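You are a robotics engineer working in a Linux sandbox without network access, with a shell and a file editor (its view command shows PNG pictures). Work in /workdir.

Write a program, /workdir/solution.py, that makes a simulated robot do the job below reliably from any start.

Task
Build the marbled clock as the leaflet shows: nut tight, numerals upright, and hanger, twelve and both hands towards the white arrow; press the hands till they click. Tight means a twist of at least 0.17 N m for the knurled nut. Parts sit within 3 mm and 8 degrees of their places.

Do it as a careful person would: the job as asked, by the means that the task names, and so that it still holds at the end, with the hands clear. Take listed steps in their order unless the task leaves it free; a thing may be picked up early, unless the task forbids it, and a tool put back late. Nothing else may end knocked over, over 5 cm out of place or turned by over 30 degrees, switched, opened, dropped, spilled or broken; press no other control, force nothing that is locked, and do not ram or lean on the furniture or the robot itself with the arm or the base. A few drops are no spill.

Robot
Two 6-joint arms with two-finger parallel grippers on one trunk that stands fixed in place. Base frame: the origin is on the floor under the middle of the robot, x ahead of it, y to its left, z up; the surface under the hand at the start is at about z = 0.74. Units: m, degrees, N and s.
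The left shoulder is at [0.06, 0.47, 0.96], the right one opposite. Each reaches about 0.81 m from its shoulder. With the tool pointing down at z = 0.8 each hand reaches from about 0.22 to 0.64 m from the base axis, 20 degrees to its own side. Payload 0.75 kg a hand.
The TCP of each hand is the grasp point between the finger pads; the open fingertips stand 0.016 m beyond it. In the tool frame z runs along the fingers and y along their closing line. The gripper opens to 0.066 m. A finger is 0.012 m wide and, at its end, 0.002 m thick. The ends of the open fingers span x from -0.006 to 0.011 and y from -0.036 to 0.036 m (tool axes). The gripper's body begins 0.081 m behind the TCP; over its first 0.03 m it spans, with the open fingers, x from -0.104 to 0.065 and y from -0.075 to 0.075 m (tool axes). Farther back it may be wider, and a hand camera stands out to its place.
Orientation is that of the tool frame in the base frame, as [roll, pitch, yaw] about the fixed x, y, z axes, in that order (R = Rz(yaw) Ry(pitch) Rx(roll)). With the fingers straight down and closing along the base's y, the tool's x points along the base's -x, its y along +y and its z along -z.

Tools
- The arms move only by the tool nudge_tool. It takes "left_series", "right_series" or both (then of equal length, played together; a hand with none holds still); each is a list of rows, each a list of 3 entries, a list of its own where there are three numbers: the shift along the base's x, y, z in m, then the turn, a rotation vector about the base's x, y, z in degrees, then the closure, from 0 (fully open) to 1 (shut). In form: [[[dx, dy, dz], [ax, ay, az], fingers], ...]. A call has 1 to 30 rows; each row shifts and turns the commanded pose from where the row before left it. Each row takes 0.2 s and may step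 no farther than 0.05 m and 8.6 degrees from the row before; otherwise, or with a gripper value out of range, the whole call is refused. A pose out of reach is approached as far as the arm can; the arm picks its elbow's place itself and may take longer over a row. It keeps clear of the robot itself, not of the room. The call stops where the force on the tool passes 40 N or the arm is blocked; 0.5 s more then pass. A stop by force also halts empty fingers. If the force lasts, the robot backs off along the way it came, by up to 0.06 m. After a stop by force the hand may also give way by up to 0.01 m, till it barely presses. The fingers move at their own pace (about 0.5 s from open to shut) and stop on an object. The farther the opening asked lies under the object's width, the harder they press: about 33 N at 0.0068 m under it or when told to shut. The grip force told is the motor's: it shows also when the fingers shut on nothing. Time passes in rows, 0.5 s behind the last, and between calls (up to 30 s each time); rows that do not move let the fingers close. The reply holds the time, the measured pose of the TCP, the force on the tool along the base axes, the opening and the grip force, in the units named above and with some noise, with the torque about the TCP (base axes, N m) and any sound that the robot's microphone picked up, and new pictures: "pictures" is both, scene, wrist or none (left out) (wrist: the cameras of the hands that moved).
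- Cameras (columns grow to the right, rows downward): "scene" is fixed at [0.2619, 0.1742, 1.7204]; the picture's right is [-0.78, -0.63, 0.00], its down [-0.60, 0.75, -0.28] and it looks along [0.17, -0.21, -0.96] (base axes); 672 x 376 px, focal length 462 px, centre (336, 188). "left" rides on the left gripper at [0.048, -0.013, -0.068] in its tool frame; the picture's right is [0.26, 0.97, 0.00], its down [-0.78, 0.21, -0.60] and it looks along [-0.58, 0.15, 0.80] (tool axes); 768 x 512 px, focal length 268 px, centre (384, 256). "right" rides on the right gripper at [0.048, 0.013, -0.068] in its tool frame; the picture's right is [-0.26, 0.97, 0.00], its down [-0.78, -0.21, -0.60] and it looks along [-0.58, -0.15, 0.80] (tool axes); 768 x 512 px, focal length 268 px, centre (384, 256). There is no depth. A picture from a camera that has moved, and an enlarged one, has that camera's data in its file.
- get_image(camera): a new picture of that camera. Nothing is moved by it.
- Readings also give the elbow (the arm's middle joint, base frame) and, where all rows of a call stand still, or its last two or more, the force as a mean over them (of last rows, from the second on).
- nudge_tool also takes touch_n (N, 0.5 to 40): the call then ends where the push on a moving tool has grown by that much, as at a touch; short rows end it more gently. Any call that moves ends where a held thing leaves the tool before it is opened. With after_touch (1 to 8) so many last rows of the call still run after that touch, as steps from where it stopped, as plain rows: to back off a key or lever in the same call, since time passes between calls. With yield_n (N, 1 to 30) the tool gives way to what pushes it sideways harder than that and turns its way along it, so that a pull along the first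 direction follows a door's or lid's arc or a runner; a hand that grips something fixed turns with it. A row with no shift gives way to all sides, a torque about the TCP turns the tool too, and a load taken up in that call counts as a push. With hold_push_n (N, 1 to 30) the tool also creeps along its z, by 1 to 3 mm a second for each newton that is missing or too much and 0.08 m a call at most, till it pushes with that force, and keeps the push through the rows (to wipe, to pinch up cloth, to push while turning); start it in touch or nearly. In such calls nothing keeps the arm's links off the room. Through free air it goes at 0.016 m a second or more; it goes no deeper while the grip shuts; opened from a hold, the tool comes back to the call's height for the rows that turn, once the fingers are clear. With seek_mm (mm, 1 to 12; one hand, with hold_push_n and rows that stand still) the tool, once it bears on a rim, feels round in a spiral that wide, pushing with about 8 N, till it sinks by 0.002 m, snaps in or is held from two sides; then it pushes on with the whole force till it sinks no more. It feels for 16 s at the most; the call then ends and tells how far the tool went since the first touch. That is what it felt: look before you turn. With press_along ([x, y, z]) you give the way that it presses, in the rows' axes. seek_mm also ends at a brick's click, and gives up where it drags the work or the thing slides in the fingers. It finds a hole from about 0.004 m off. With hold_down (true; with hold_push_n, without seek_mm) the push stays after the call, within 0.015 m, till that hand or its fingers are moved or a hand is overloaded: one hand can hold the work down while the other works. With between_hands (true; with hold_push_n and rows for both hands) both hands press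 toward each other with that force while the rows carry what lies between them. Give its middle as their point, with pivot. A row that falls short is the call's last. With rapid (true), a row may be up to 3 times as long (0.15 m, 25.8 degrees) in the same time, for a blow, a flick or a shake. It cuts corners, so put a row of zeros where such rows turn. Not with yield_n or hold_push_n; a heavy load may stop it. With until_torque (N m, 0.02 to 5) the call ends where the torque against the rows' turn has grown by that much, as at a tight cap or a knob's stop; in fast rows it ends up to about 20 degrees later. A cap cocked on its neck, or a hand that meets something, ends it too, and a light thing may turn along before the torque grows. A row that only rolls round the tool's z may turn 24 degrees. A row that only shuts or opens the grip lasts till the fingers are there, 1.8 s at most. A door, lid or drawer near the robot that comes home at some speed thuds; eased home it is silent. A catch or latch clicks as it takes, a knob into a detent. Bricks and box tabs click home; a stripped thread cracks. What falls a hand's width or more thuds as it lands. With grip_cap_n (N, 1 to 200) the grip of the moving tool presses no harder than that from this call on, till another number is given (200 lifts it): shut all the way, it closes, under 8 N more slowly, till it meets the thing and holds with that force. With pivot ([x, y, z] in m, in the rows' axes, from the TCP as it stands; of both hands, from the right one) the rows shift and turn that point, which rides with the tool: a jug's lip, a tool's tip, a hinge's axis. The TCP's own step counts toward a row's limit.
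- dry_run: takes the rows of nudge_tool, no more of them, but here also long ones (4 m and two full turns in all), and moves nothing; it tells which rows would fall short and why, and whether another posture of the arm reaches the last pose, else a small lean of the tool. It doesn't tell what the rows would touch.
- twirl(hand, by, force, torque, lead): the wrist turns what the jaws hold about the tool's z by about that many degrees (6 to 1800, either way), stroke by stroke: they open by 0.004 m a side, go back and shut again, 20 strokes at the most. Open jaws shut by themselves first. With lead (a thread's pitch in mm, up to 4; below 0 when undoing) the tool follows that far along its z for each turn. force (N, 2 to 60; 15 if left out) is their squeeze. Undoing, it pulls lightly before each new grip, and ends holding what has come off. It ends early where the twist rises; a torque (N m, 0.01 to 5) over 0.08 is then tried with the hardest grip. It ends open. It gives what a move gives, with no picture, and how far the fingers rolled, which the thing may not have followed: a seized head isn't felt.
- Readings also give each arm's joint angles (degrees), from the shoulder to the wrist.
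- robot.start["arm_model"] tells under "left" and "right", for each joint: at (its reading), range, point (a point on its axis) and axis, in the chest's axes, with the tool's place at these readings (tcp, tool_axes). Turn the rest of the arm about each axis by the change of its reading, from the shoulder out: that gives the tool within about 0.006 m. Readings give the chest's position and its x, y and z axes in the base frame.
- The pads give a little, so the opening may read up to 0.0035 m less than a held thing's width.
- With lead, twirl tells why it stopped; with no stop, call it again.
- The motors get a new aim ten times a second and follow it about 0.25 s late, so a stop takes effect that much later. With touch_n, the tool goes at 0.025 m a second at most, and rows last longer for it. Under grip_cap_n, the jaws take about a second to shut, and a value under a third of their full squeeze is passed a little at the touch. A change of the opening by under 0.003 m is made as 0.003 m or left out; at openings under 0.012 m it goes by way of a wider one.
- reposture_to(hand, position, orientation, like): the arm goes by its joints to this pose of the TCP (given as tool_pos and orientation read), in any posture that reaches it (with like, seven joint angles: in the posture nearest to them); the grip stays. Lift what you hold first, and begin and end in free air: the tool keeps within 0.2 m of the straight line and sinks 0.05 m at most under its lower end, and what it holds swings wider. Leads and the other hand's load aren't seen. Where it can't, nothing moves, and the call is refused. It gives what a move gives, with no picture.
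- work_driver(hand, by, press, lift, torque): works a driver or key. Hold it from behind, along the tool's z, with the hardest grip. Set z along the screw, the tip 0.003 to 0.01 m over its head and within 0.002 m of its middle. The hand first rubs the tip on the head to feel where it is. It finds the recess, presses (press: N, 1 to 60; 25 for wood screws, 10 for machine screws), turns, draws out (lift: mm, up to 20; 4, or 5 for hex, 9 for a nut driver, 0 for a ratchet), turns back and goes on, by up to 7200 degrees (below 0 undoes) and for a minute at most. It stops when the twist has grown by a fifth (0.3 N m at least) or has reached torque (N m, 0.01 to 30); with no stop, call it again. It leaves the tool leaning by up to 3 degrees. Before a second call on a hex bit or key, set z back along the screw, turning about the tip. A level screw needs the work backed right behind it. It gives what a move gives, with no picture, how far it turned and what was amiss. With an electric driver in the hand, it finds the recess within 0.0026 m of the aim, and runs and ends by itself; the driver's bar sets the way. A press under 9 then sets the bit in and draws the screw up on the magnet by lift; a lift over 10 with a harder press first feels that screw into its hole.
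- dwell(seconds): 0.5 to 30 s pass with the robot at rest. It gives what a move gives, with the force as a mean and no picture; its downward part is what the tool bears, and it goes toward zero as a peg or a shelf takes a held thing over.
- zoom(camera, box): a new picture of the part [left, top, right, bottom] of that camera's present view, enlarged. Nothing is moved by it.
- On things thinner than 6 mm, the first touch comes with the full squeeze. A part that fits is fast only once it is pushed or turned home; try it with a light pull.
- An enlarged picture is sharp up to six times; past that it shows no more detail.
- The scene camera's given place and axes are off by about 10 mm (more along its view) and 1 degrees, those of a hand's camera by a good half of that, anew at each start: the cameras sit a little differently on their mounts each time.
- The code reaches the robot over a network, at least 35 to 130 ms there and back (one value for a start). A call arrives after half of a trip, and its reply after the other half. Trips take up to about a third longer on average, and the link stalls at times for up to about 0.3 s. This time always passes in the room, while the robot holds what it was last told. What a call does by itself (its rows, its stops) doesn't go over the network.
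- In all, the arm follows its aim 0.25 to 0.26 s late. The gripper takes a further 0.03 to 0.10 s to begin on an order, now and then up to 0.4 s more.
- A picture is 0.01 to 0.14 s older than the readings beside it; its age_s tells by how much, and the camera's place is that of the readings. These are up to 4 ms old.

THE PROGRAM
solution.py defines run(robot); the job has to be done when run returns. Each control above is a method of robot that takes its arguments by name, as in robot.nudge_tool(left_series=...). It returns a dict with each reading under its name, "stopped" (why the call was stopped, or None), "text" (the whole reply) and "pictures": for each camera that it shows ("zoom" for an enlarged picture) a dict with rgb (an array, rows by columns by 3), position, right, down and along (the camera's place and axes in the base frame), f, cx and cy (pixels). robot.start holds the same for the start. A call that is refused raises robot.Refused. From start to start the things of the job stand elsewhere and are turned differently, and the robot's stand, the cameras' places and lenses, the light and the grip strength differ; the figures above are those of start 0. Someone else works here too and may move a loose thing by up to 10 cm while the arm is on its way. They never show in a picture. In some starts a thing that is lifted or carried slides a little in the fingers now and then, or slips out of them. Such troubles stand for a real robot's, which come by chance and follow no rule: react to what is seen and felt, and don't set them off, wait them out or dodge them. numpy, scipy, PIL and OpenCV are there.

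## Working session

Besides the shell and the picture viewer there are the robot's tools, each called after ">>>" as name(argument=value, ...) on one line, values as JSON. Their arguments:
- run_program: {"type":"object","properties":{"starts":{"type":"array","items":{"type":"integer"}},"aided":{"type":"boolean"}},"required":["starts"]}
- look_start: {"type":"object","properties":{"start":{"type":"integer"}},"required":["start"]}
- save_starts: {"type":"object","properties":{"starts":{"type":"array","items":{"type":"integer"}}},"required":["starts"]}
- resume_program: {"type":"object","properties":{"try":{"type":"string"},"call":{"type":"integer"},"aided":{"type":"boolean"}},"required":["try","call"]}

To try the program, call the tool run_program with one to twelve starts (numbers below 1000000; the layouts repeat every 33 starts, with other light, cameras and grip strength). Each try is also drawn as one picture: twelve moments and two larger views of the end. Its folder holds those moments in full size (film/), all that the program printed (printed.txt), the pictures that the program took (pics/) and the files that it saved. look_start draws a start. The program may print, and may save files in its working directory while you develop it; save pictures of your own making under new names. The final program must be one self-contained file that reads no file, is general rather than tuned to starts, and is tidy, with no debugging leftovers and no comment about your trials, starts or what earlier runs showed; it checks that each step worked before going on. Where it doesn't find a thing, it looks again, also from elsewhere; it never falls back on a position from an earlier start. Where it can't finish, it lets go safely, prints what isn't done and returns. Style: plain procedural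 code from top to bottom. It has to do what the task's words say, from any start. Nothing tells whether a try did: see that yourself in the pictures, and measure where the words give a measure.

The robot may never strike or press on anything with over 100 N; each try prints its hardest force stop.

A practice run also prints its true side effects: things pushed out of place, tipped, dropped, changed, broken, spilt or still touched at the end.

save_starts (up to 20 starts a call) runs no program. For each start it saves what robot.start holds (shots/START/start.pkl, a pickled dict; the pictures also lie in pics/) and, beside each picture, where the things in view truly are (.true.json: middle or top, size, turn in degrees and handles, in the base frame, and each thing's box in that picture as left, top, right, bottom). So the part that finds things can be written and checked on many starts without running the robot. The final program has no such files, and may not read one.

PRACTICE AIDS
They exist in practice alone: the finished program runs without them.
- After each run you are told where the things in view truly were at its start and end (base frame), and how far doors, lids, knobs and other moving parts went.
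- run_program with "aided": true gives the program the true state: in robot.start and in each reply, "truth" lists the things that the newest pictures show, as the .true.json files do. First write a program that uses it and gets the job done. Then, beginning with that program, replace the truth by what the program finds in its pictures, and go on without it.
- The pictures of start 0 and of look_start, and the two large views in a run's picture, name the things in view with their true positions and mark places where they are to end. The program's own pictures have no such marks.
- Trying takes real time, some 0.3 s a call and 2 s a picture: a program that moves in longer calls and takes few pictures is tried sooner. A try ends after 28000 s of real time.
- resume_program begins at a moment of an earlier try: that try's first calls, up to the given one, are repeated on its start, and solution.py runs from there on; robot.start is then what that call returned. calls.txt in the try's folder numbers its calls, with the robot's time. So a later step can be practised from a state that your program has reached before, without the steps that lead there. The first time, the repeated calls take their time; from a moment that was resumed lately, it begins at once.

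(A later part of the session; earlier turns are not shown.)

```bash
cd /workdir && wc -l src/*.py && cat dev.sh && cat src/p1_geom.py src/p2_move.py src/p3_calib.py
```

```text
    59 src/dev_hooks.py
   180 src/p1_geom.py
   220 src/p2_move.py
   436 src/p3_calib.py
   164 src/p4_models.py
   238 src/p5_see.py
    59 src/p6_face.py
   151 src/p7_find.py
   194 src/p8_plan.py
   308 src/p9a_handle.py
   249 src/p9b_job.py
  2258 total
#!/bin/bash
cd /workdir; ./build.sh "exp/common.py $1"
"""Builds the marbled clock with two arms.

Lengths are in mm and angles in degrees. Poses are 4 x 4 matrices in the board's frame: the origin
lies under the shaft, x points the way of the white arrow, and z is the height over the floor.
"""
import itertools
import re

import cv2
import numpy as np
from scipy import ndimage
from scipy.spatial.transform import Rotation
import pickle, time  #DEV


# ---------------------------------------------------------------- geometry

def frame(rotation=np.eye(3), position=(0, 0, 0)):
    T = np.zeros(np.broadcast_shapes(np.shape(rotation)[:-2], np.shape(position)[:-1]) + (4, 4))
    T[..., :3, :3], T[..., :3, 3], T[..., 3, 3] = rotation, position, 1
    return T


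def vector(*parts):
    return np.stack(np.broadcast_arrays(*parts), -1).astype(float)


def shift(x, y, z):
    return frame(position=vector(x, y, z))


def turn(axis, angle):
    """The pose turned by an angle about axis 0 (x), 1 (y) or 2 (z)."""
    c, s = np.cos(np.radians(angle)), np.sin(np.radians(angle))
    i, j = (axis + 1) % 3, (axis + 2) % 3
    T = np.zeros(np.shape(angle) + (4, 4))
    T[..., i, i], T[..., i, j], T[..., j, i], T[..., j, j] = c, -s, s, c
    T[..., axis, axis] = T[..., 3, 3] = 1
    return T


def twist(v):
    """The pose given by a shift v[:3] and a rotation vector v[3:]."""
    return frame(cv2.Rodrigues(np.radians(v[3:6], dtype=float))[0], v[:3])


def untwist(T):
    return np.r_[T[:3, 3], Rotation.from_matrix(T[:3, :3]).as_rotvec(degrees=True)]


def inverse(T):
    return np.linalg.inv(T)


def apply(T, points):
    """Carries points by a pose; with a stack of poses, by each of them."""
    offset = T[..., :3, 3] if np.ndim(points) == 1 else T[..., None, :3, 3]
    return np.asarray(points) @ np.swapaxes(T[..., :3, :3], -1, -2) + offset


def raised(T, height):
    return shift(0, 0, height) @ T


def wrap(angle):
    return (angle + 180) % 360 - 180


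def bearing(v):
    return np.degrees(np.arctan2(v[..., 1], v[..., 0]))


def slope(v):
    """The angle between a direction and straight up."""
    return np.degrees(np.arctan2(norm(v[..., :2]), v[..., 2]))


def norm(v):
    return np.linalg.norm(v, axis=-1)


def ring(radius, z, count=24, x=0.0, y=0.0):
    a = np.arange(count) * 2 * np.pi / count
    return np.c_[x + radius * np.cos(a), y + radius * np.sin(a), np.full(count, float(z))]


def rectangle(x0, x1, y0, y1, z):
    return np.array([[x0, y0, z], [x1, y0, z], [x1, y1, z], [x0, y1, z]], float)


# ---------------------------------------------------------------- the arms

SIDE = {'right': 1.0, 'left': -1.0}
OTHER = {'right': 'left', 'left': 'right'}
SHOULDER = {'right': np.array([60.0, -470.0, 960.0]), 'left': np.array([60.0, 470.0, 960.0])}
UPPER_ARM, FOREARM, HAND, KNEE = 305.85, 300.0, 199.7, 11.227
JOINT_LOW = np.array([-170, -100, 22, -165, 12, -169])
JOINT_HIGH = np.array([170, 70, 160, 165, 121, 169])
WIDEST = 66.0

STATE = {}   # the robot and the board's place
ARM = {}     # per arm: readings, command, calibration
WORLD = {}   # per part: its pose as last seen


def arccos(x):
    return np.degrees(np.arccos(np.clip(x, -1, 1)))


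def forward(hand, q):
    """The tool's pose in the base frame as the motors read it."""
    s, q = SIDE[hand], np.moveaxis(q, -1, 0)
    waist = turn(2, s * q[0])
    fore = waist @ turn(1, q[1] + q[2] - 90)
    T = fore @ turn(0, s * q[3]) @ turn(1, q[4]) @ turn(0, s * q[5]) @ turn(1, 90)
    upper = (waist @ turn(1, q[1] + KNEE))[..., :3, 2]
    T[..., :3, 3] = SHOULDER[hand] + UPPER_ARM * upper + FOREARM * fore[..., :3, 0] + HAND * T[..., :3, 2]
    return T


def backward(hand, T):
    """The joint angles for a tool pose in the base frame; out of reach, the arm is stretched."""
    s = SIDE[hand]
    wrist = T[..., :3, 3] - HAND * T[..., :3, 2] - SHOULDER[hand]
    d = norm(wrist)
    bend = arccos((d * d - UPPER_ARM ** 2 - FOREARM ** 2) / (2 * UPPER_ARM * FOREARM))
    rise = arccos((d * d + UPPER_ARM ** 2 - FOREARM ** 2) / (2 * UPPER_ARM * d))
    q1, q2 = slope(wrist) - rise - KNEE, bend + KNEE
    M = turn(1, 90 - q1 - q2) @ turn(2, -bearing(wrist)) @ T @ turn(1, -90)
    return vector(s * bearing(wrist), q1, q2, s * bearing(vector(-M[..., 2, 0], M[..., 1, 0])),
                  arccos(M[..., 0, 0]), s * bearing(M[..., 0, [2, 1]]))


def arm_errors(hand, x):
    """Splits an arm's calibration into the stand's pose, the joints' offsets and the tool's offset."""
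    stand = shift(*SHOULDER[hand]) @ twist(x[:6]) @ shift(*-SHOULDER[hand])
    return STATE['board_from_base'] @ stand, x[6:12], twist(x[12:18] + x[18:24])


def tool_at(hand, q, x=None):
    """Where the tool truly is, in the board's frame, when the motors read q."""
    stand, offsets, tool = arm_errors(hand, ARM[hand]['x'] if x is None else x)
    return stand @ forward(hand, q + offsets) @ tool


def joints_for(hand, T):
    """What the motors read when the tool truly is at T."""
    stand, offsets, tool = ARM[hand]['errors']
    return backward(hand, inverse(stand) @ T @ inverse(tool)) - offsets


def tool(hand):
    return tool_at(hand, ARM[hand]['q'])


TIP = np.array([3.5, 0.0, 16.0])   # the middle of the fingertips' edge in the tool's frame


def pinch(point, heading, lean):
    """The tool's pose with its fingertips at a point.

    The camera's side faces the heading, and the fingers lean that way; at a lean of 30 degrees the
    camera is straight over the fingertips.
    """
    return frame(position=point) @ turn(2, heading) @ turn(1, -lean) @ turn(0, 180) @ shift(*-TIP)


def fingertips(T):
    return apply(T, TIP)


def finger_hull(opening, side, length=22.0):
    """The corners of the end of one finger in the tool's frame."""
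    return np.array([[x, side * (opening / 2 + y), 16 - d] for d in (0, length)
                     for x in (-1.5 - 0.344 * d, 8.43 + 0.196 * d)
                     for y in (-0.07 + 0.091 * d, 1.59 + 0.449 * d)])


FINGER_ROOT = np.array([[x, y, z] for z, xs, ys in ((-18, (-13, 15), (5, 17)), (-27, (-18, 18), (7, 33)),
                                                    (-65, (-28, 25), (8, 60))) for x in xs for y in ys], float)


# ---------------------------------------------------------------- moving

# A joint stays put until its command has moved through this much slack, either way.
SLACK = np.array([0.18, 0.72, 0.35, 0.07, 0.1, 0.18])
SAG = np.array([0.0, -1.1, -0.4, 0.0, -0.3, 0.0])
TRAVEL_HEIGHT = 842.0


def listen(reply):
    """Notes a click of the part that is being handled."""
    if re.search('heard:.*(snap|click)', reply['text']):
        STATE['clicked'].add(STATE['handling'])
        note('HEARD', STATE['handling'], reply['text'][-200:].split('\n')[-1], 'left_tool_pos' in reply or 'right_tool_pos' in reply)  #DEV


def read(reply):
    """Takes the readings of both arms from a reply."""
    listen(reply)
    for hand, arm in ARM.items():
        if hand + '_tool_pos' not in reply:
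            continue
        rotation = Rotation.from_euler('xyz', reply[hand + '_orientation'], degrees=True).as_matrix()
        arm['read'] = frame(rotation, np.array(reply[hand + '_tool_pos']) * 1000)
        arm['q'], arm['link'] = backward(hand, arm['read']), None
        arm['opening'] = reply[hand + '_opening'] * 1000
        arm['squeeze'] = reply[hand + '_grip_force']
        arm['force'] = np.array(reply[hand + '_wrist_force'])
    STATE['time'] = reply['time']  #DEV
    return reply


def rows_to(hand, goal):
    """The rows of nudge_tool that lead the joints' command to a goal; what rounding leaves over is carried on."""
    arm = ARM[hand]
    for count in itertools.count(1):
        poses = [forward(hand, q) for q in np.linspace(arm['command'], goal, count + 1)]
        if all(norm(step[:3]) < 45 and norm(step[3:]) < 8.3
               for step in (untwist(inverse(A) @ B) for A, B in zip(poses, poses[1:]))):
            break
    rows = []
    for T in poses[1:]:
        step = np.round(T[:3, 3] - arm['sent'][:3, 3], 1)
        rotation = np.round(untwist(T @ inverse(arm['sent']))[3:], 2)
        arm['sent'] = frame(twist(np.r_[0, 0, 0, rotation])[:3, :3] @ arm['sent'][:3, :3], arm['sent'][:3, 3] + step)
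        rows.append([list(step / 1000), list(rotation), float(1 - arm['asked'] / WIDEST)])
    arm['slack'] = np.clip(arm['slack'] + goal - arm['command'], -SLACK, SLACK)
    arm['command'] = goal
    return rows


def assume_command(hand, command, in_step):
    arm = ARM[hand]
    arm['command'], arm['sent'], arm['in_step'] = command, forward(hand, command), in_step


def send(hand, commands, free=True, **options):
    """Leads the joints' command through a list of values. A free move ends with nothing in the tool's way."""
    arm = ARM[hand]
    rows = [row for goal in commands for row in rows_to(hand, np.clip(goal, JOINT_LOW, JOINT_HIGH))]
    for first in range(0, len(rows), 30):
        reply = read(STATE['robot'].nudge_tool(**{hand + '_series': rows[first:first + 30]}, **options))
        trace('send', hand, reply, len(rows), options)  #DEV
        if reply['stopped']:
            assume_command(hand, arm['q'] + arm['lag'] + arm['slack'], False)
            return reply
    behind = arm['command'] - arm['slack'] - arm['q'] - arm['lag']
    if free and abs(behind).max() < 3:
        arm['lag'] += 0.7 * behind
    elif free:
        note('BEHIND', hand, behind, arm['q'])  #DEV
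        arm['in_step'] = False
    return reply


def commands_along(hand, path):
    """The commands that make the joints follow a path, with their slack taken up ahead of each move."""
    arm = ARM[hand]
    slack, last, commands = arm['slack'], arm['command'] - arm['lag'] - arm['slack'], []
    for q in path:
        step = q - last
        moving = abs(step) > 0.02
        slack = np.where(moving, np.sign(step) * SLACK, slack)
        last = np.where(moving, q, last)
        commands.append(last + arm['lag'] + slack)
    return commands


def line(hand, A, B, step):
    """The joint angles along the straight line from tool pose A to B, without A itself."""
    a, b = fingertips(A), fingertips(B)
    rotation = untwist(inverse(A) @ B)[3:]
    count = int(max(1, np.ceil(norm(b - a) / step), np.ceil(norm(rotation) / min(step, 8))))
    path = []
    for t in np.arange(1, count + 1) / count:
        R = (A @ twist(np.r_[0, 0, 0, rotation * t]))[:3, :3]
        path.append(joints_for(hand, frame(R, a + (b - a) * t - R @ TIP)))
    return path


def aim(hand):
    """The pose that the tool would have if nothing were in its way."""
    arm = ARM[hand]
    return tool_at(hand, arm['command'] - arm['lag'] - arm['slack'])


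def glide(hand, T, step=8.0, free=True, **options):
    """Moves straight to T by so many mm a row."""
    return send(hand, commands_along(hand, line(hand, aim(hand), T, step)), free, **options)


def set_posture(hand, q):
    """Goes to the joint angles q in free air and makes the command known again."""
    arm = ARM[hand]
    T = forward(hand, q + SAG)
    orientation = Rotation.from_matrix(T[:3, :3]).as_euler('xyz', degrees=True)
    try:
        reply = read(STATE['robot'].reposture_to(hand=hand, position=list(T[:3, 3] / 1000),
                                                 orientation=list(orientation), like=list(np.insert(q + SAG, 2, 0))))
    except STATE['robot'].Refused:
        note('REFUSED', hand, q)  #DEV
        return
    trace('posture', hand, reply)  #DEV
    assume_command(hand, q + SAG, True)
    arm['lag'] = SAG.copy()
    arm['slack'] = np.clip(q - arm['q'], -SLACK, SLACK)


def at_height(T, height):
    return raised(T, max(0.0, height - fingertips(T)[2]))


def off_leaflet(T):
    """The tool's pose drawn back as far as the gripper needs to pass the leaflet."""
    foot, half = STATE['leaflet']
    x, y, z = apply(inverse(foot) @ T, GRIPPER).T
    return shift(-((x + 12 - LEAFLET_LEAN * z) * (abs(y) < half + 20) * (z < 280)).max(initial=0), 0, 0) @ T


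def travel(hand, T, height=TRAVEL_HEIGHT):
    """Goes up, over everything on the table and straight down to T."""
    arm = ARM[hand]
    here = aim(hand)
    if norm(untwist(inverse(here) @ T)[3:]) < 12 and norm((fingertips(here) - fingertips(T))[:2]) < 10:
        return glide(hand, T, 15)
    over_here, over_there = at_height(here, height), at_height(T, height)
    path = line(hand, here, over_here, 20)
    if not arm['in_step']:
        send(hand, commands_along(hand, path))
        set_posture(hand, path[-1])
        path = path[-1:]
    start, goal = path[-1], joints_for(hand, over_there)
    path.append(start)
    count = int(np.ceil(abs((goal - start) / [4, 4, 5, 8, 8, 8]).max())) + 1
    for q in np.linspace(start, goal, count + 1)[1:]:
        between = tool_at(hand, q)
        clear = off_leaflet(at_height(between, height - 1))
        path.append(q if np.allclose(clear, between) else joints_for(hand, clear))
    if fingertips(T)[2] < height:
        path += [goal] + line(hand, over_there, T, 12)
    else:
        path[-1] = goal
    return send(hand, commands_along(hand, path))


def set_opening(hand, opening, free=True, **options):
    """Opens or shuts the fingers where the tool stands."""
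    ARM[hand]['asked'] = opening
    return send(hand, [ARM[hand]['command']], free, **options)


def miss(hand, T, q=None):
    """How far the held part, or else the fingertips, are from where they would be with the tool at T."""
    arm = ARM[hand]
    point = arm['grip'][:3, 3] if arm['holds'] else TIP
    return apply(T, point) - apply(tool_at(hand, arm['q'] if q is None else q), point)


def wrist_bend(hand, way):
    """How the wrist's first two joints must bend to take the held part, or the fingertips, so far sideways."""
    q, T = ARM[hand]['q'], tool(hand)
    levers = np.array([-miss(hand, T, q + 0.1 * e)[:2] for e in np.eye(6)[3:5]]) / 0.1
    return np.r_[0, 0, 0, np.linalg.solve(levers @ levers.T + 0.05 * np.eye(2), levers @ way[:2]), 0]


def trim(hand, T, tolerance):
    """Takes out what the tool misses T by sideways, by bending the wrist, which has the least slack."""
    arm = ARM[hand]
    for _ in range(4):
        if norm(miss(hand, T)[:2]) > tolerance:
            q = arm['command'] - arm['lag'] - arm['slack'] + wrist_bend(hand, miss(hand, T))
            send(hand, commands_along(hand, [q]))


def park(hand):
    """Swings an arm out to its own side, high over the table."""
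    arm = ARM[hand]
    if arm['parked']:
        return
    q = np.array([-5.0, -9.0, 108.0, 0.0, 75.0, np.clip(arm['q'][5], -150, 150)])
    travel(hand, tool_at(hand, q), max(TRAVEL_HEIGHT + 40, min(fingertips(tool(hand))[2], 950)))
    arm['parked'] = True


def use(hand):
    """Clears the table for one arm."""
    park(OTHER[hand])
< truncated lines 404-545 >
...for _ in range(3):
            seen = sample(weight, pixels_for(x)) > 0.6
            x, _ = solve_pose(lambda v: (sample(soft, pixels_for(v)) - wanted(sigma, x))[seen], x, prior, 0.3, 1)
    return x


def search_edges(view, pixels, normals, reach, image=None):
    """Looks along the normals for the strongest edge, or for the steepest fall of a 0..1 image.

    Gives the edges' pixels and which of them were found.
    """
    offsets = np.arange(-reach - 2.5, reach + 2.6, 0.5)
    lines = pixels[:, None] + offsets[:, None] * normals[:, None]
    if image is None:
        strength = norm(ndimage.gaussian_filter1d(sample(view['rgb'], lines), 1.0, axis=1, order=1)) / 4
    else:
        strength = -ndimage.gaussian_filter1d(sample(image, lines), 1.6, axis=1, order=1) / 0.05
    strength *= 1 - 0.3 * (offsets / offsets[0]) ** 2
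    strength[sample(view['hidden'], lines, 1) > 0] = 0
    strength[:, :4] = strength[:, -4:] = 0
    best = np.clip(strength.argmax(1), 1, len(offsets) - 2)
    a, b, c = (strength[np.arange(len(best)), best + k] for k in (-1, 0, 1))
    offset = offsets[best] + 0.25 * np.clip((a - c) / np.minimum(a - 2 * b + c, -1e-6), -2, 2)
    return pixels + offset[:, None] * normals, (b > 1) & (a > 0) & (c > 0)


def outline(view, hulls, camera, spacing=3.0):
    """Points on the outline of some convex bodies as a camera sees them, and the outward normals there."""
    shadows = [project(view, hull, camera).astype(np.float32) for hull in hulls]
    orders = [cv2.convexHull(shadow, returnPoints=False).ravel() for shadow in shadows]
    points, normals = [], []
    for hull, shadow, order in zip(hulls, shadows, orders):
        closed = np.r_[order, order[0]]
        sides = np.diff(shadow[closed], axis=0)
        ends = np.r_[0, np.cumsum(norm(sides) + 1e-6)]
        along = np.arange(spacing / 2, ends[-1], max(spacing, ends[-1] / 150))
        k = np.searchsorted(ends, along) - 1
        t = ((along - ends[k]) / (ends[k + 1] - ends[k]))[:, None]
        X = hull[closed[k]] * (1 - t) + hull[closed[k + 1]] * t
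        n = np.c_[sides[k, 1], -sides[k, 0]] / (norm(sides[k])[:, None] + 1e-6)
        beside = project(view, X, camera) + 1.5 * n
        free = np.ones(len(X), bool)
        for other, other_order in zip(shadows, orders):
            if other is not shadow:
                corners = other[other_order]
                e = np.roll(corners, -1, 0) - corners
                out = ((beside[:, None] - corners) * np.c_[e[:, 1], -e[:, 0]]).sum(-1) / (norm(e) + 1e-6)
                free &= out.max(1) > 0.5
        points.append(X[free])
        normals.append(n[free])
    return np.vstack(points), np.vstack(normals)


# ---------------------------------------------------------------- the board and the arms' calibration

TABLE, BOARD, RACK_TOP, POST_TOP, SHAFT_TOP = 740.0, 752.0, 762.1, 773.1, 807.0
FACE_RADIUS, FACE_THICKNESS, FACE_TOP, SOCKET_RADIUS, SOCKET_HALF = 80.0, 8.0, 782.0, 62.0, 4.2


def rim(corners, spacing, hole=False):
    """Points along the upper edge of a level polygon, each with the direction of the open side."""
    points, outward = [], []
    for a, b in zip(corners, np.roll(corners, -1, 0)):
        count = max(1, int(norm(b - a) / spacing))
        for t in (np.arange(count) + 1) / (count + 1):
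            points.append(a + (b - a) * t)
            outward.append(np.cross(b - a, [0, 0, -1 if hole else 1]) / norm(b - a))
    return np.hstack([points, outward])


def round_rim(radius, z, count, x=0.0, y=0.0, hole=False):
    return np.hstack([ring(radius, z, count, x, y), ring(-1 if hole else 1, 0, count)])


BOARD_RIM = rim(rectangle(-159.5, 159.5, -299.5, 299.5, BOARD), 9)
RACK_RIMS = np.vstack(
    [rim(rectangle(6, 34, -283, -123, RACK_TOP), 6)]
    + [rim(rectangle(15.3, 24.7, -144.7 - 42 * i, -135.3 - 42 * i, RACK_TOP), 3, True) for i in range(4)])
CRADLE_RIMS = np.vstack(
    [[p for p in rim(rectangle(-45, 45, -45, 45, 764.5), 4) if abs(p[:2]).min() < 34]]
    + [round_rim(8, POST_TOP, 16, x, y) for x in (-46.7, 46.7) for y in (-46.7, 46.7)])
FACE_RIM = round_rim(FACE_RADIUS, 0, 120)
SOCKET_RIMS = np.vstack([rim(apply(turn(2, a) @ shift(SOCKET_RADIUS, 0, 0), rectangle(
    -SOCKET_HALF, SOCKET_HALF, -SOCKET_HALF, SOCKET_HALF, 0)), 2, True) for a in (0, 90, 180, 270)])

# The spread of an arm's errors: stand, joints, tool, and the rest that changes from pose to pose.
ERROR_SPREAD = np.array([25] * 2 + [5] + [0.3] * 3 + [2.5] * 6 + [0.7] * 3 + [0.6] * 3 + [0.5] * 3 + [0.15] * 3)


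def moved_rims(rims, T):
    return np.hstack([apply(T, rims[:, :3]), rims[:, 3:] @ T[:3, :3].T])


def rim_normals(view, rims, camera):
    ahead = rims[:, :3] + 0.1 * np.cross(rims[:, 3:], [0, 0, 1])
    along = project(view, ahead, camera) - project(view, rims[:, :3], camera)
    return np.c_[along[:, 1], -along[:, 0]] / (norm(along)[:, None] + 1e-9)


def rim_edges(view, rims, camera, reach, image=None):
    """Finds the rims that a camera sees clear of their own side walls: points, pixels and normals."""
    X, outward = rims[:, :3], rims[:, 3:]
    pixels, normals = project(view, X, camera), rim_normals(view, rims, camera)
    sight = camera[:3, 3] - X
    wall = (sight * outward).sum(1) / sight[:, 2] ** 2 * 8 * view['f']
    edges, found = search_edges(view, pixels, normals, reach, image)
    found &= ((wall < 0) | (wall > reach + 2.5) | (image is not None)) & (sight @ camera[:3, 2] < -20)
    return X[found], edges[found], normals[found]


def fixed_edges(view, camera, reach):
    """Finds the edges whose places on the board are known at this stage."""
    fixtures = RACK_RIMS if STATE['face_on'] else np.vstack([RACK_RIMS, CRADLE_RIMS])
    found = (rim_edges(view, BOARD_RIM, camera, reach, (view['rgb'][..., 1] - view['rgb'][..., 0]) / 30),
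             rim_edges(view, fixtures, camera, reach))
    return [np.vstack(both) for both in zip(*found)]


def match_board(view, camera_for, prior, sigmas):
    """Lays the board roughly over the green of a picture."""
    xs, ys = np.arange(-220, 221, 8.0), np.arange(-360, 361, 8.0)
    X = np.stack(np.broadcast_arrays(xs[:, None], ys[None, :], BOARD), -1)
    x, y = X[..., 0], X[..., 1]
    green = (abs(x) < 160) & (abs(y) < 300) & (np.maximum(abs(x), abs(y)) > 48)
    green &= (abs(x - 20) > 14) | (abs(y + 203) > 80)
    known = (view['hidden'] == 0) & (darkness(view['rgb']) < 0.5)

    def wanted(sigma, v):
        eye = camera_for(v)[:3, 3]
        face = eye + (np.array([0, 205, 786]) - eye) * (eye[2] - BOARD) / (eye[2] - 786)
        model = green & (np.hypot(x - face[0], y - face[1]) > FACE_RADIUS * (eye[2] - BOARD) / (eye[2] - 786))
        return blur(model.astype(np.float32), sigma * (eye[2] - BOARD) / view['f'] / 8)

    return match_regions(greenness(view['rgb']), known, lambda v: project(view, X, camera_for(v)), wanted,
                         np.zeros(len(prior)), prior, sigmas)


def find_board(pictures):
    """Places the green board roughly, from what all cameras show of the table."""
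    xs, ys = np.arange(0, 900, 10.0), np.arange(-700, 800, 10.0)
    X = vector(xs[None, :], ys[:, None], BOARD)
    votes = np.zeros(X.shape[:2], np.float32)
    for camera, picture in pictures.items():
        view = make_view(picture, camera_pose(picture))
        rgb = blur(view['rgb'], 1.5)
        vote = (2 * greenness(rgb) - 1) * (1 - darkness(rgb)) * (1 - blueness(rgb))
        votes += sample(vote, project(view, X)) * (1.0 if camera == 'scene' else 0.3)
    choices = []
    for angle in np.arange(-20, 21, 1.0):
        x, y, _ = np.moveaxis(apply(turn(2, -angle), X[35:116, 15:76] - X[75, 45]), -1, 0)
        beyond = np.maximum(abs(x) - 160, abs(y) - 300)
        pattern = np.clip(-beyond / 10, -1, 1) * (beyond < 50)
        scores = cv2.filter2D(votes, -1, pattern.astype(np.float32), borderType=cv2.BORDER_CONSTANT)
        choices.append((scores.max(), angle, X.reshape(-1, 3)[scores.argmax()]))
    score, angle, middle = max(choices, key=lambda choice: choice[0])
    note('board', score, angle, middle)  #DEV
    STATE['board_from_base'] = inverse(shift(*middle[:2], 0) @ turn(2, angle))
    return score > 900


def calibrate_mount(hand):
    """Finds where a hand's camera truly sits, from the outline of the fingers before it."""
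    arm = ARM[hand]
    view = snap(hand)
    view['hidden'][:] = 0
    dark = darkness(view['rgb'])
    hulls = [finger_hull(arm['opening'], side) for side in (1, -1)]
    long_hulls = [finger_hull(arm['opening'], side, 40) for side in (1, -1)]
    model, near = np.zeros(dark.shape, np.float32), np.zeros(dark.shape, np.uint8)
    for hull, long_hull in zip(hulls, long_hulls):
        paint(model, project(view, long_hull, arm['given_mount']))
        paint(near, project(view, hull[:4], arm['given_mount']))
    rows, columns = np.nonzero(grown(near, 45)[::3, ::3])
    pixels = np.c_[columns, rows][None] * 3.0
    rays = np.concatenate([(pixels - view['centre']) / view['f'], np.ones((1, len(rows), 1))], -1)
    X = apply(arm['given_mount'], rays * apply(inverse(arm['given_mount']), TIP)[2])
    prior = np.diag(1 / np.array([6, 6, 6, 0.3, 0.3, 0.3]) ** 2)

    def mount_for(v):
        return arm['given_mount'] @ twist(np.r_[v, np.zeros(6 - len(v))])

    v = match_regions(dark, np.ones(dark.shape, bool), lambda v: project(view, X, mount_for(v)),
                      lambda sigma, v: sample(blur(model, sigma), pixels), np.zeros(3), prior[:3, :3], (20, 10, 4))
    v = np.r_[v, 0, 0, 0]
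    for reach in (6, 3, 2):
        points, normals = outline(view, hulls, mount_for(v))
        end = points[:, 2] > -4
        points, normals = points[end], normals[end]
        edges, found = search_edges(view, project(view, points, mount_for(v)), normals, reach,
                                    -view['rgb'].mean(-1) / 100)

        def misfit(v):
            return ((project(view, points, mount_for(v)) - edges) * normals).sum(1)[found]

        v, _ = solve_pose(misfit, v, prior, reach / 6)
    note('mount', hand, v, found.mean(), np.median(abs(misfit(v))))  #DEV
    if (abs(misfit(v)) < 0.7).sum() < 0.6 * len(points):
        return False
    arm['mount'] = mount_for(v)
    return True


def balance_colours(view):
    """Sets a camera's gains so that the board has its own green and the table is grey."""
    pixels = project(view, vector(np.arange(-150, 151, 6)[None], np.arange(-290, 100, 6)[:, None], BOARD))
    colours = sample(blur(view['rgb'], 1), pixels)
    red, blue = (np.median(c) for c in chroma(colours[greenness(colours) > 0.5]))
    gains = ARM[view['hand']]['gains'] * np.exp([-0.155 - red, 0, -0.17 - blue])
    ARM[view['hand']]['gains'] = gains / gains.min()


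def look(hand):
    """Takes a picture and refines the arm's calibration by the board's edges in it."""
    view = snap(hand)
    calibrate(view)
    return view


def board_may_have_slid(distance):
    """Widens both arms' doubt of where the board lies."""
    for arm in ARM.values():
        arm['P'][:6, :6] += np.diag([distance, distance, 0, 0, 0, distance / 8]) ** 2


def place_camera(view, expected, prior, v, reaches):
    """Shifts a camera till the board's edges lie over those in its view.

    Gives how many edges then agree, their share, the shift and the information about it.
    """
    for reach in reaches:
        X, edges, normals = fixed_edges(view, expected @ twist(v), reach)
        if len(X) < 25:
            return 0, 0.0, v, None

        def misfit(v):
            return ((project(view, X, expected @ twist(v)) - edges) * normals).sum(1)

        v, information = solve_pose(misfit, v, prior, reach / 5)
    good = abs(misfit(v)) < 0.6
    return good.sum(), good.mean(), v, information


def calibrate(view, lost=False):
    """One step of a Kalman filter over an arm's errors; gives whether the picture fitted.

    Where it doesn't, the filter may have lost its way, and is tried again with its first doubts.
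    """
    hand, q = view['hand'], view['q']
    arm = ARM[hand]
    fading = np.ones(24)
    fading[18:] = np.exp(-norm((q - arm['seen_at']) / [8, 8, 8, 20, 20, 30]) - 0.1)
    x = arm['x'] * fading
    P = arm['P'] * np.outer(fading, fading) + np.diag(ERROR_SPREAD ** 2 * (1 - fading ** 2 + 0.5 * lost))

    def offset(x):
        return untwist(inverse(expected) @ tool_at(hand, q, x) @ arm['mount'])

    def jacobian(x):
        return np.array([(offset(x + 0.05 * e) - offset(x)) / 0.05 for e in np.eye(24)]).T

    expected = tool_at(hand, q, x) @ arm['mount']
    J = jacobian(x)
    spread = J @ P @ J.T
    prior = np.linalg.inv(spread)
    doubt = np.sqrt(np.trace(spread[3:, 3:]) + np.trace(spread[:3, :3]) / 9)
    starts = [np.zeros(6)] + [match_board(view, lambda v: expected @ twist(v), prior, sigmas)
                              for sigmas in ((24, 12, 6, 3), (8, 4)) if doubt > 1.2]
    count, share, v, information = max((place_camera(view, expected, prior, v, (8, 5, 3, 2) if doubt > 0.8 else (4, 2.5, 2))
                                        for v in starts), key=lambda fit: fit[0])
    note('calib', hand, count, share, v, v @ prior @ v, doubt, lost)  #DEV
    if share < 0.6 or doubt > 1.5 and (count < 100 or share < 0.7):
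        return not lost and calibrate(view, lost=True)
    measured = v + np.linalg.solve(information + 1e-6 * prior, prior @ v)
    noise = np.linalg.inv(information / 2 + 1e-6 * prior) + np.diag([0.1] * 3 + [0.04] * 3) ** 2
    new = x
    for _ in range(3):
        J = jacobian(new)
        gain = P @ J.T @ np.linalg.inv(J @ P @ J.T + noise)
        new = x + gain @ (measured - offset(new) - J @ (x - new))
    arm['x'], arm['P'], arm['seen_at'] = new, P - gain @ J @ P, q
    arm['errors'] = arm_errors(hand, new)
    view['camera'] = tool_at(hand, q) @ arm['mount']
    return True


def wake_up(robot):
    """Reads the start, finds the board and parks both arms."""
    STATE.clear()
    WORLD.clear()
    STATE.update(robot=robot, face_on=False, board_from_base=np.eye(4), leaflet=(shift(185, 0, TABLE), 330),
                 clicked=set(), handling=None, random=np.random.default_rng(0))
    for hand in SIDE:
        ARM[hand] = {'x': np.zeros(24), 'P': np.diag(ERROR_SPREAD ** 2), 'seen_at': np.zeros(6), 'asked': WIDEST,
                     'parked': False, 'slack': np.zeros(6), 'lag': np.zeros(6), 'holds': None, 'gains': 1.0}
    read(robot.start)
    for hand, arm in ARM.items():
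        assume_command(hand, arm['q'], False)
        arm['given_mount'] = arm['mount'] = inverse(arm['read']) @ camera_pose(robot.start['pictures'][hand])
        arm['errors'] = arm_errors(hand, arm['x'])
        arm['lens'] = {'f': robot.start['pictures'][hand]['f'], 'centre': np.array([383.5, 255.5])}
    for hand in SIDE:
        park(hand)
    found = find_board(robot.start['pictures']) or find_board(
        {camera: robot.get_image(camera=camera)['pictures'][camera] for camera in ('scene', 'left', 'right')})
    for hand, arm in ARM.items():
        arm['errors'] = arm_errors(hand, arm['x'])
    return found
```

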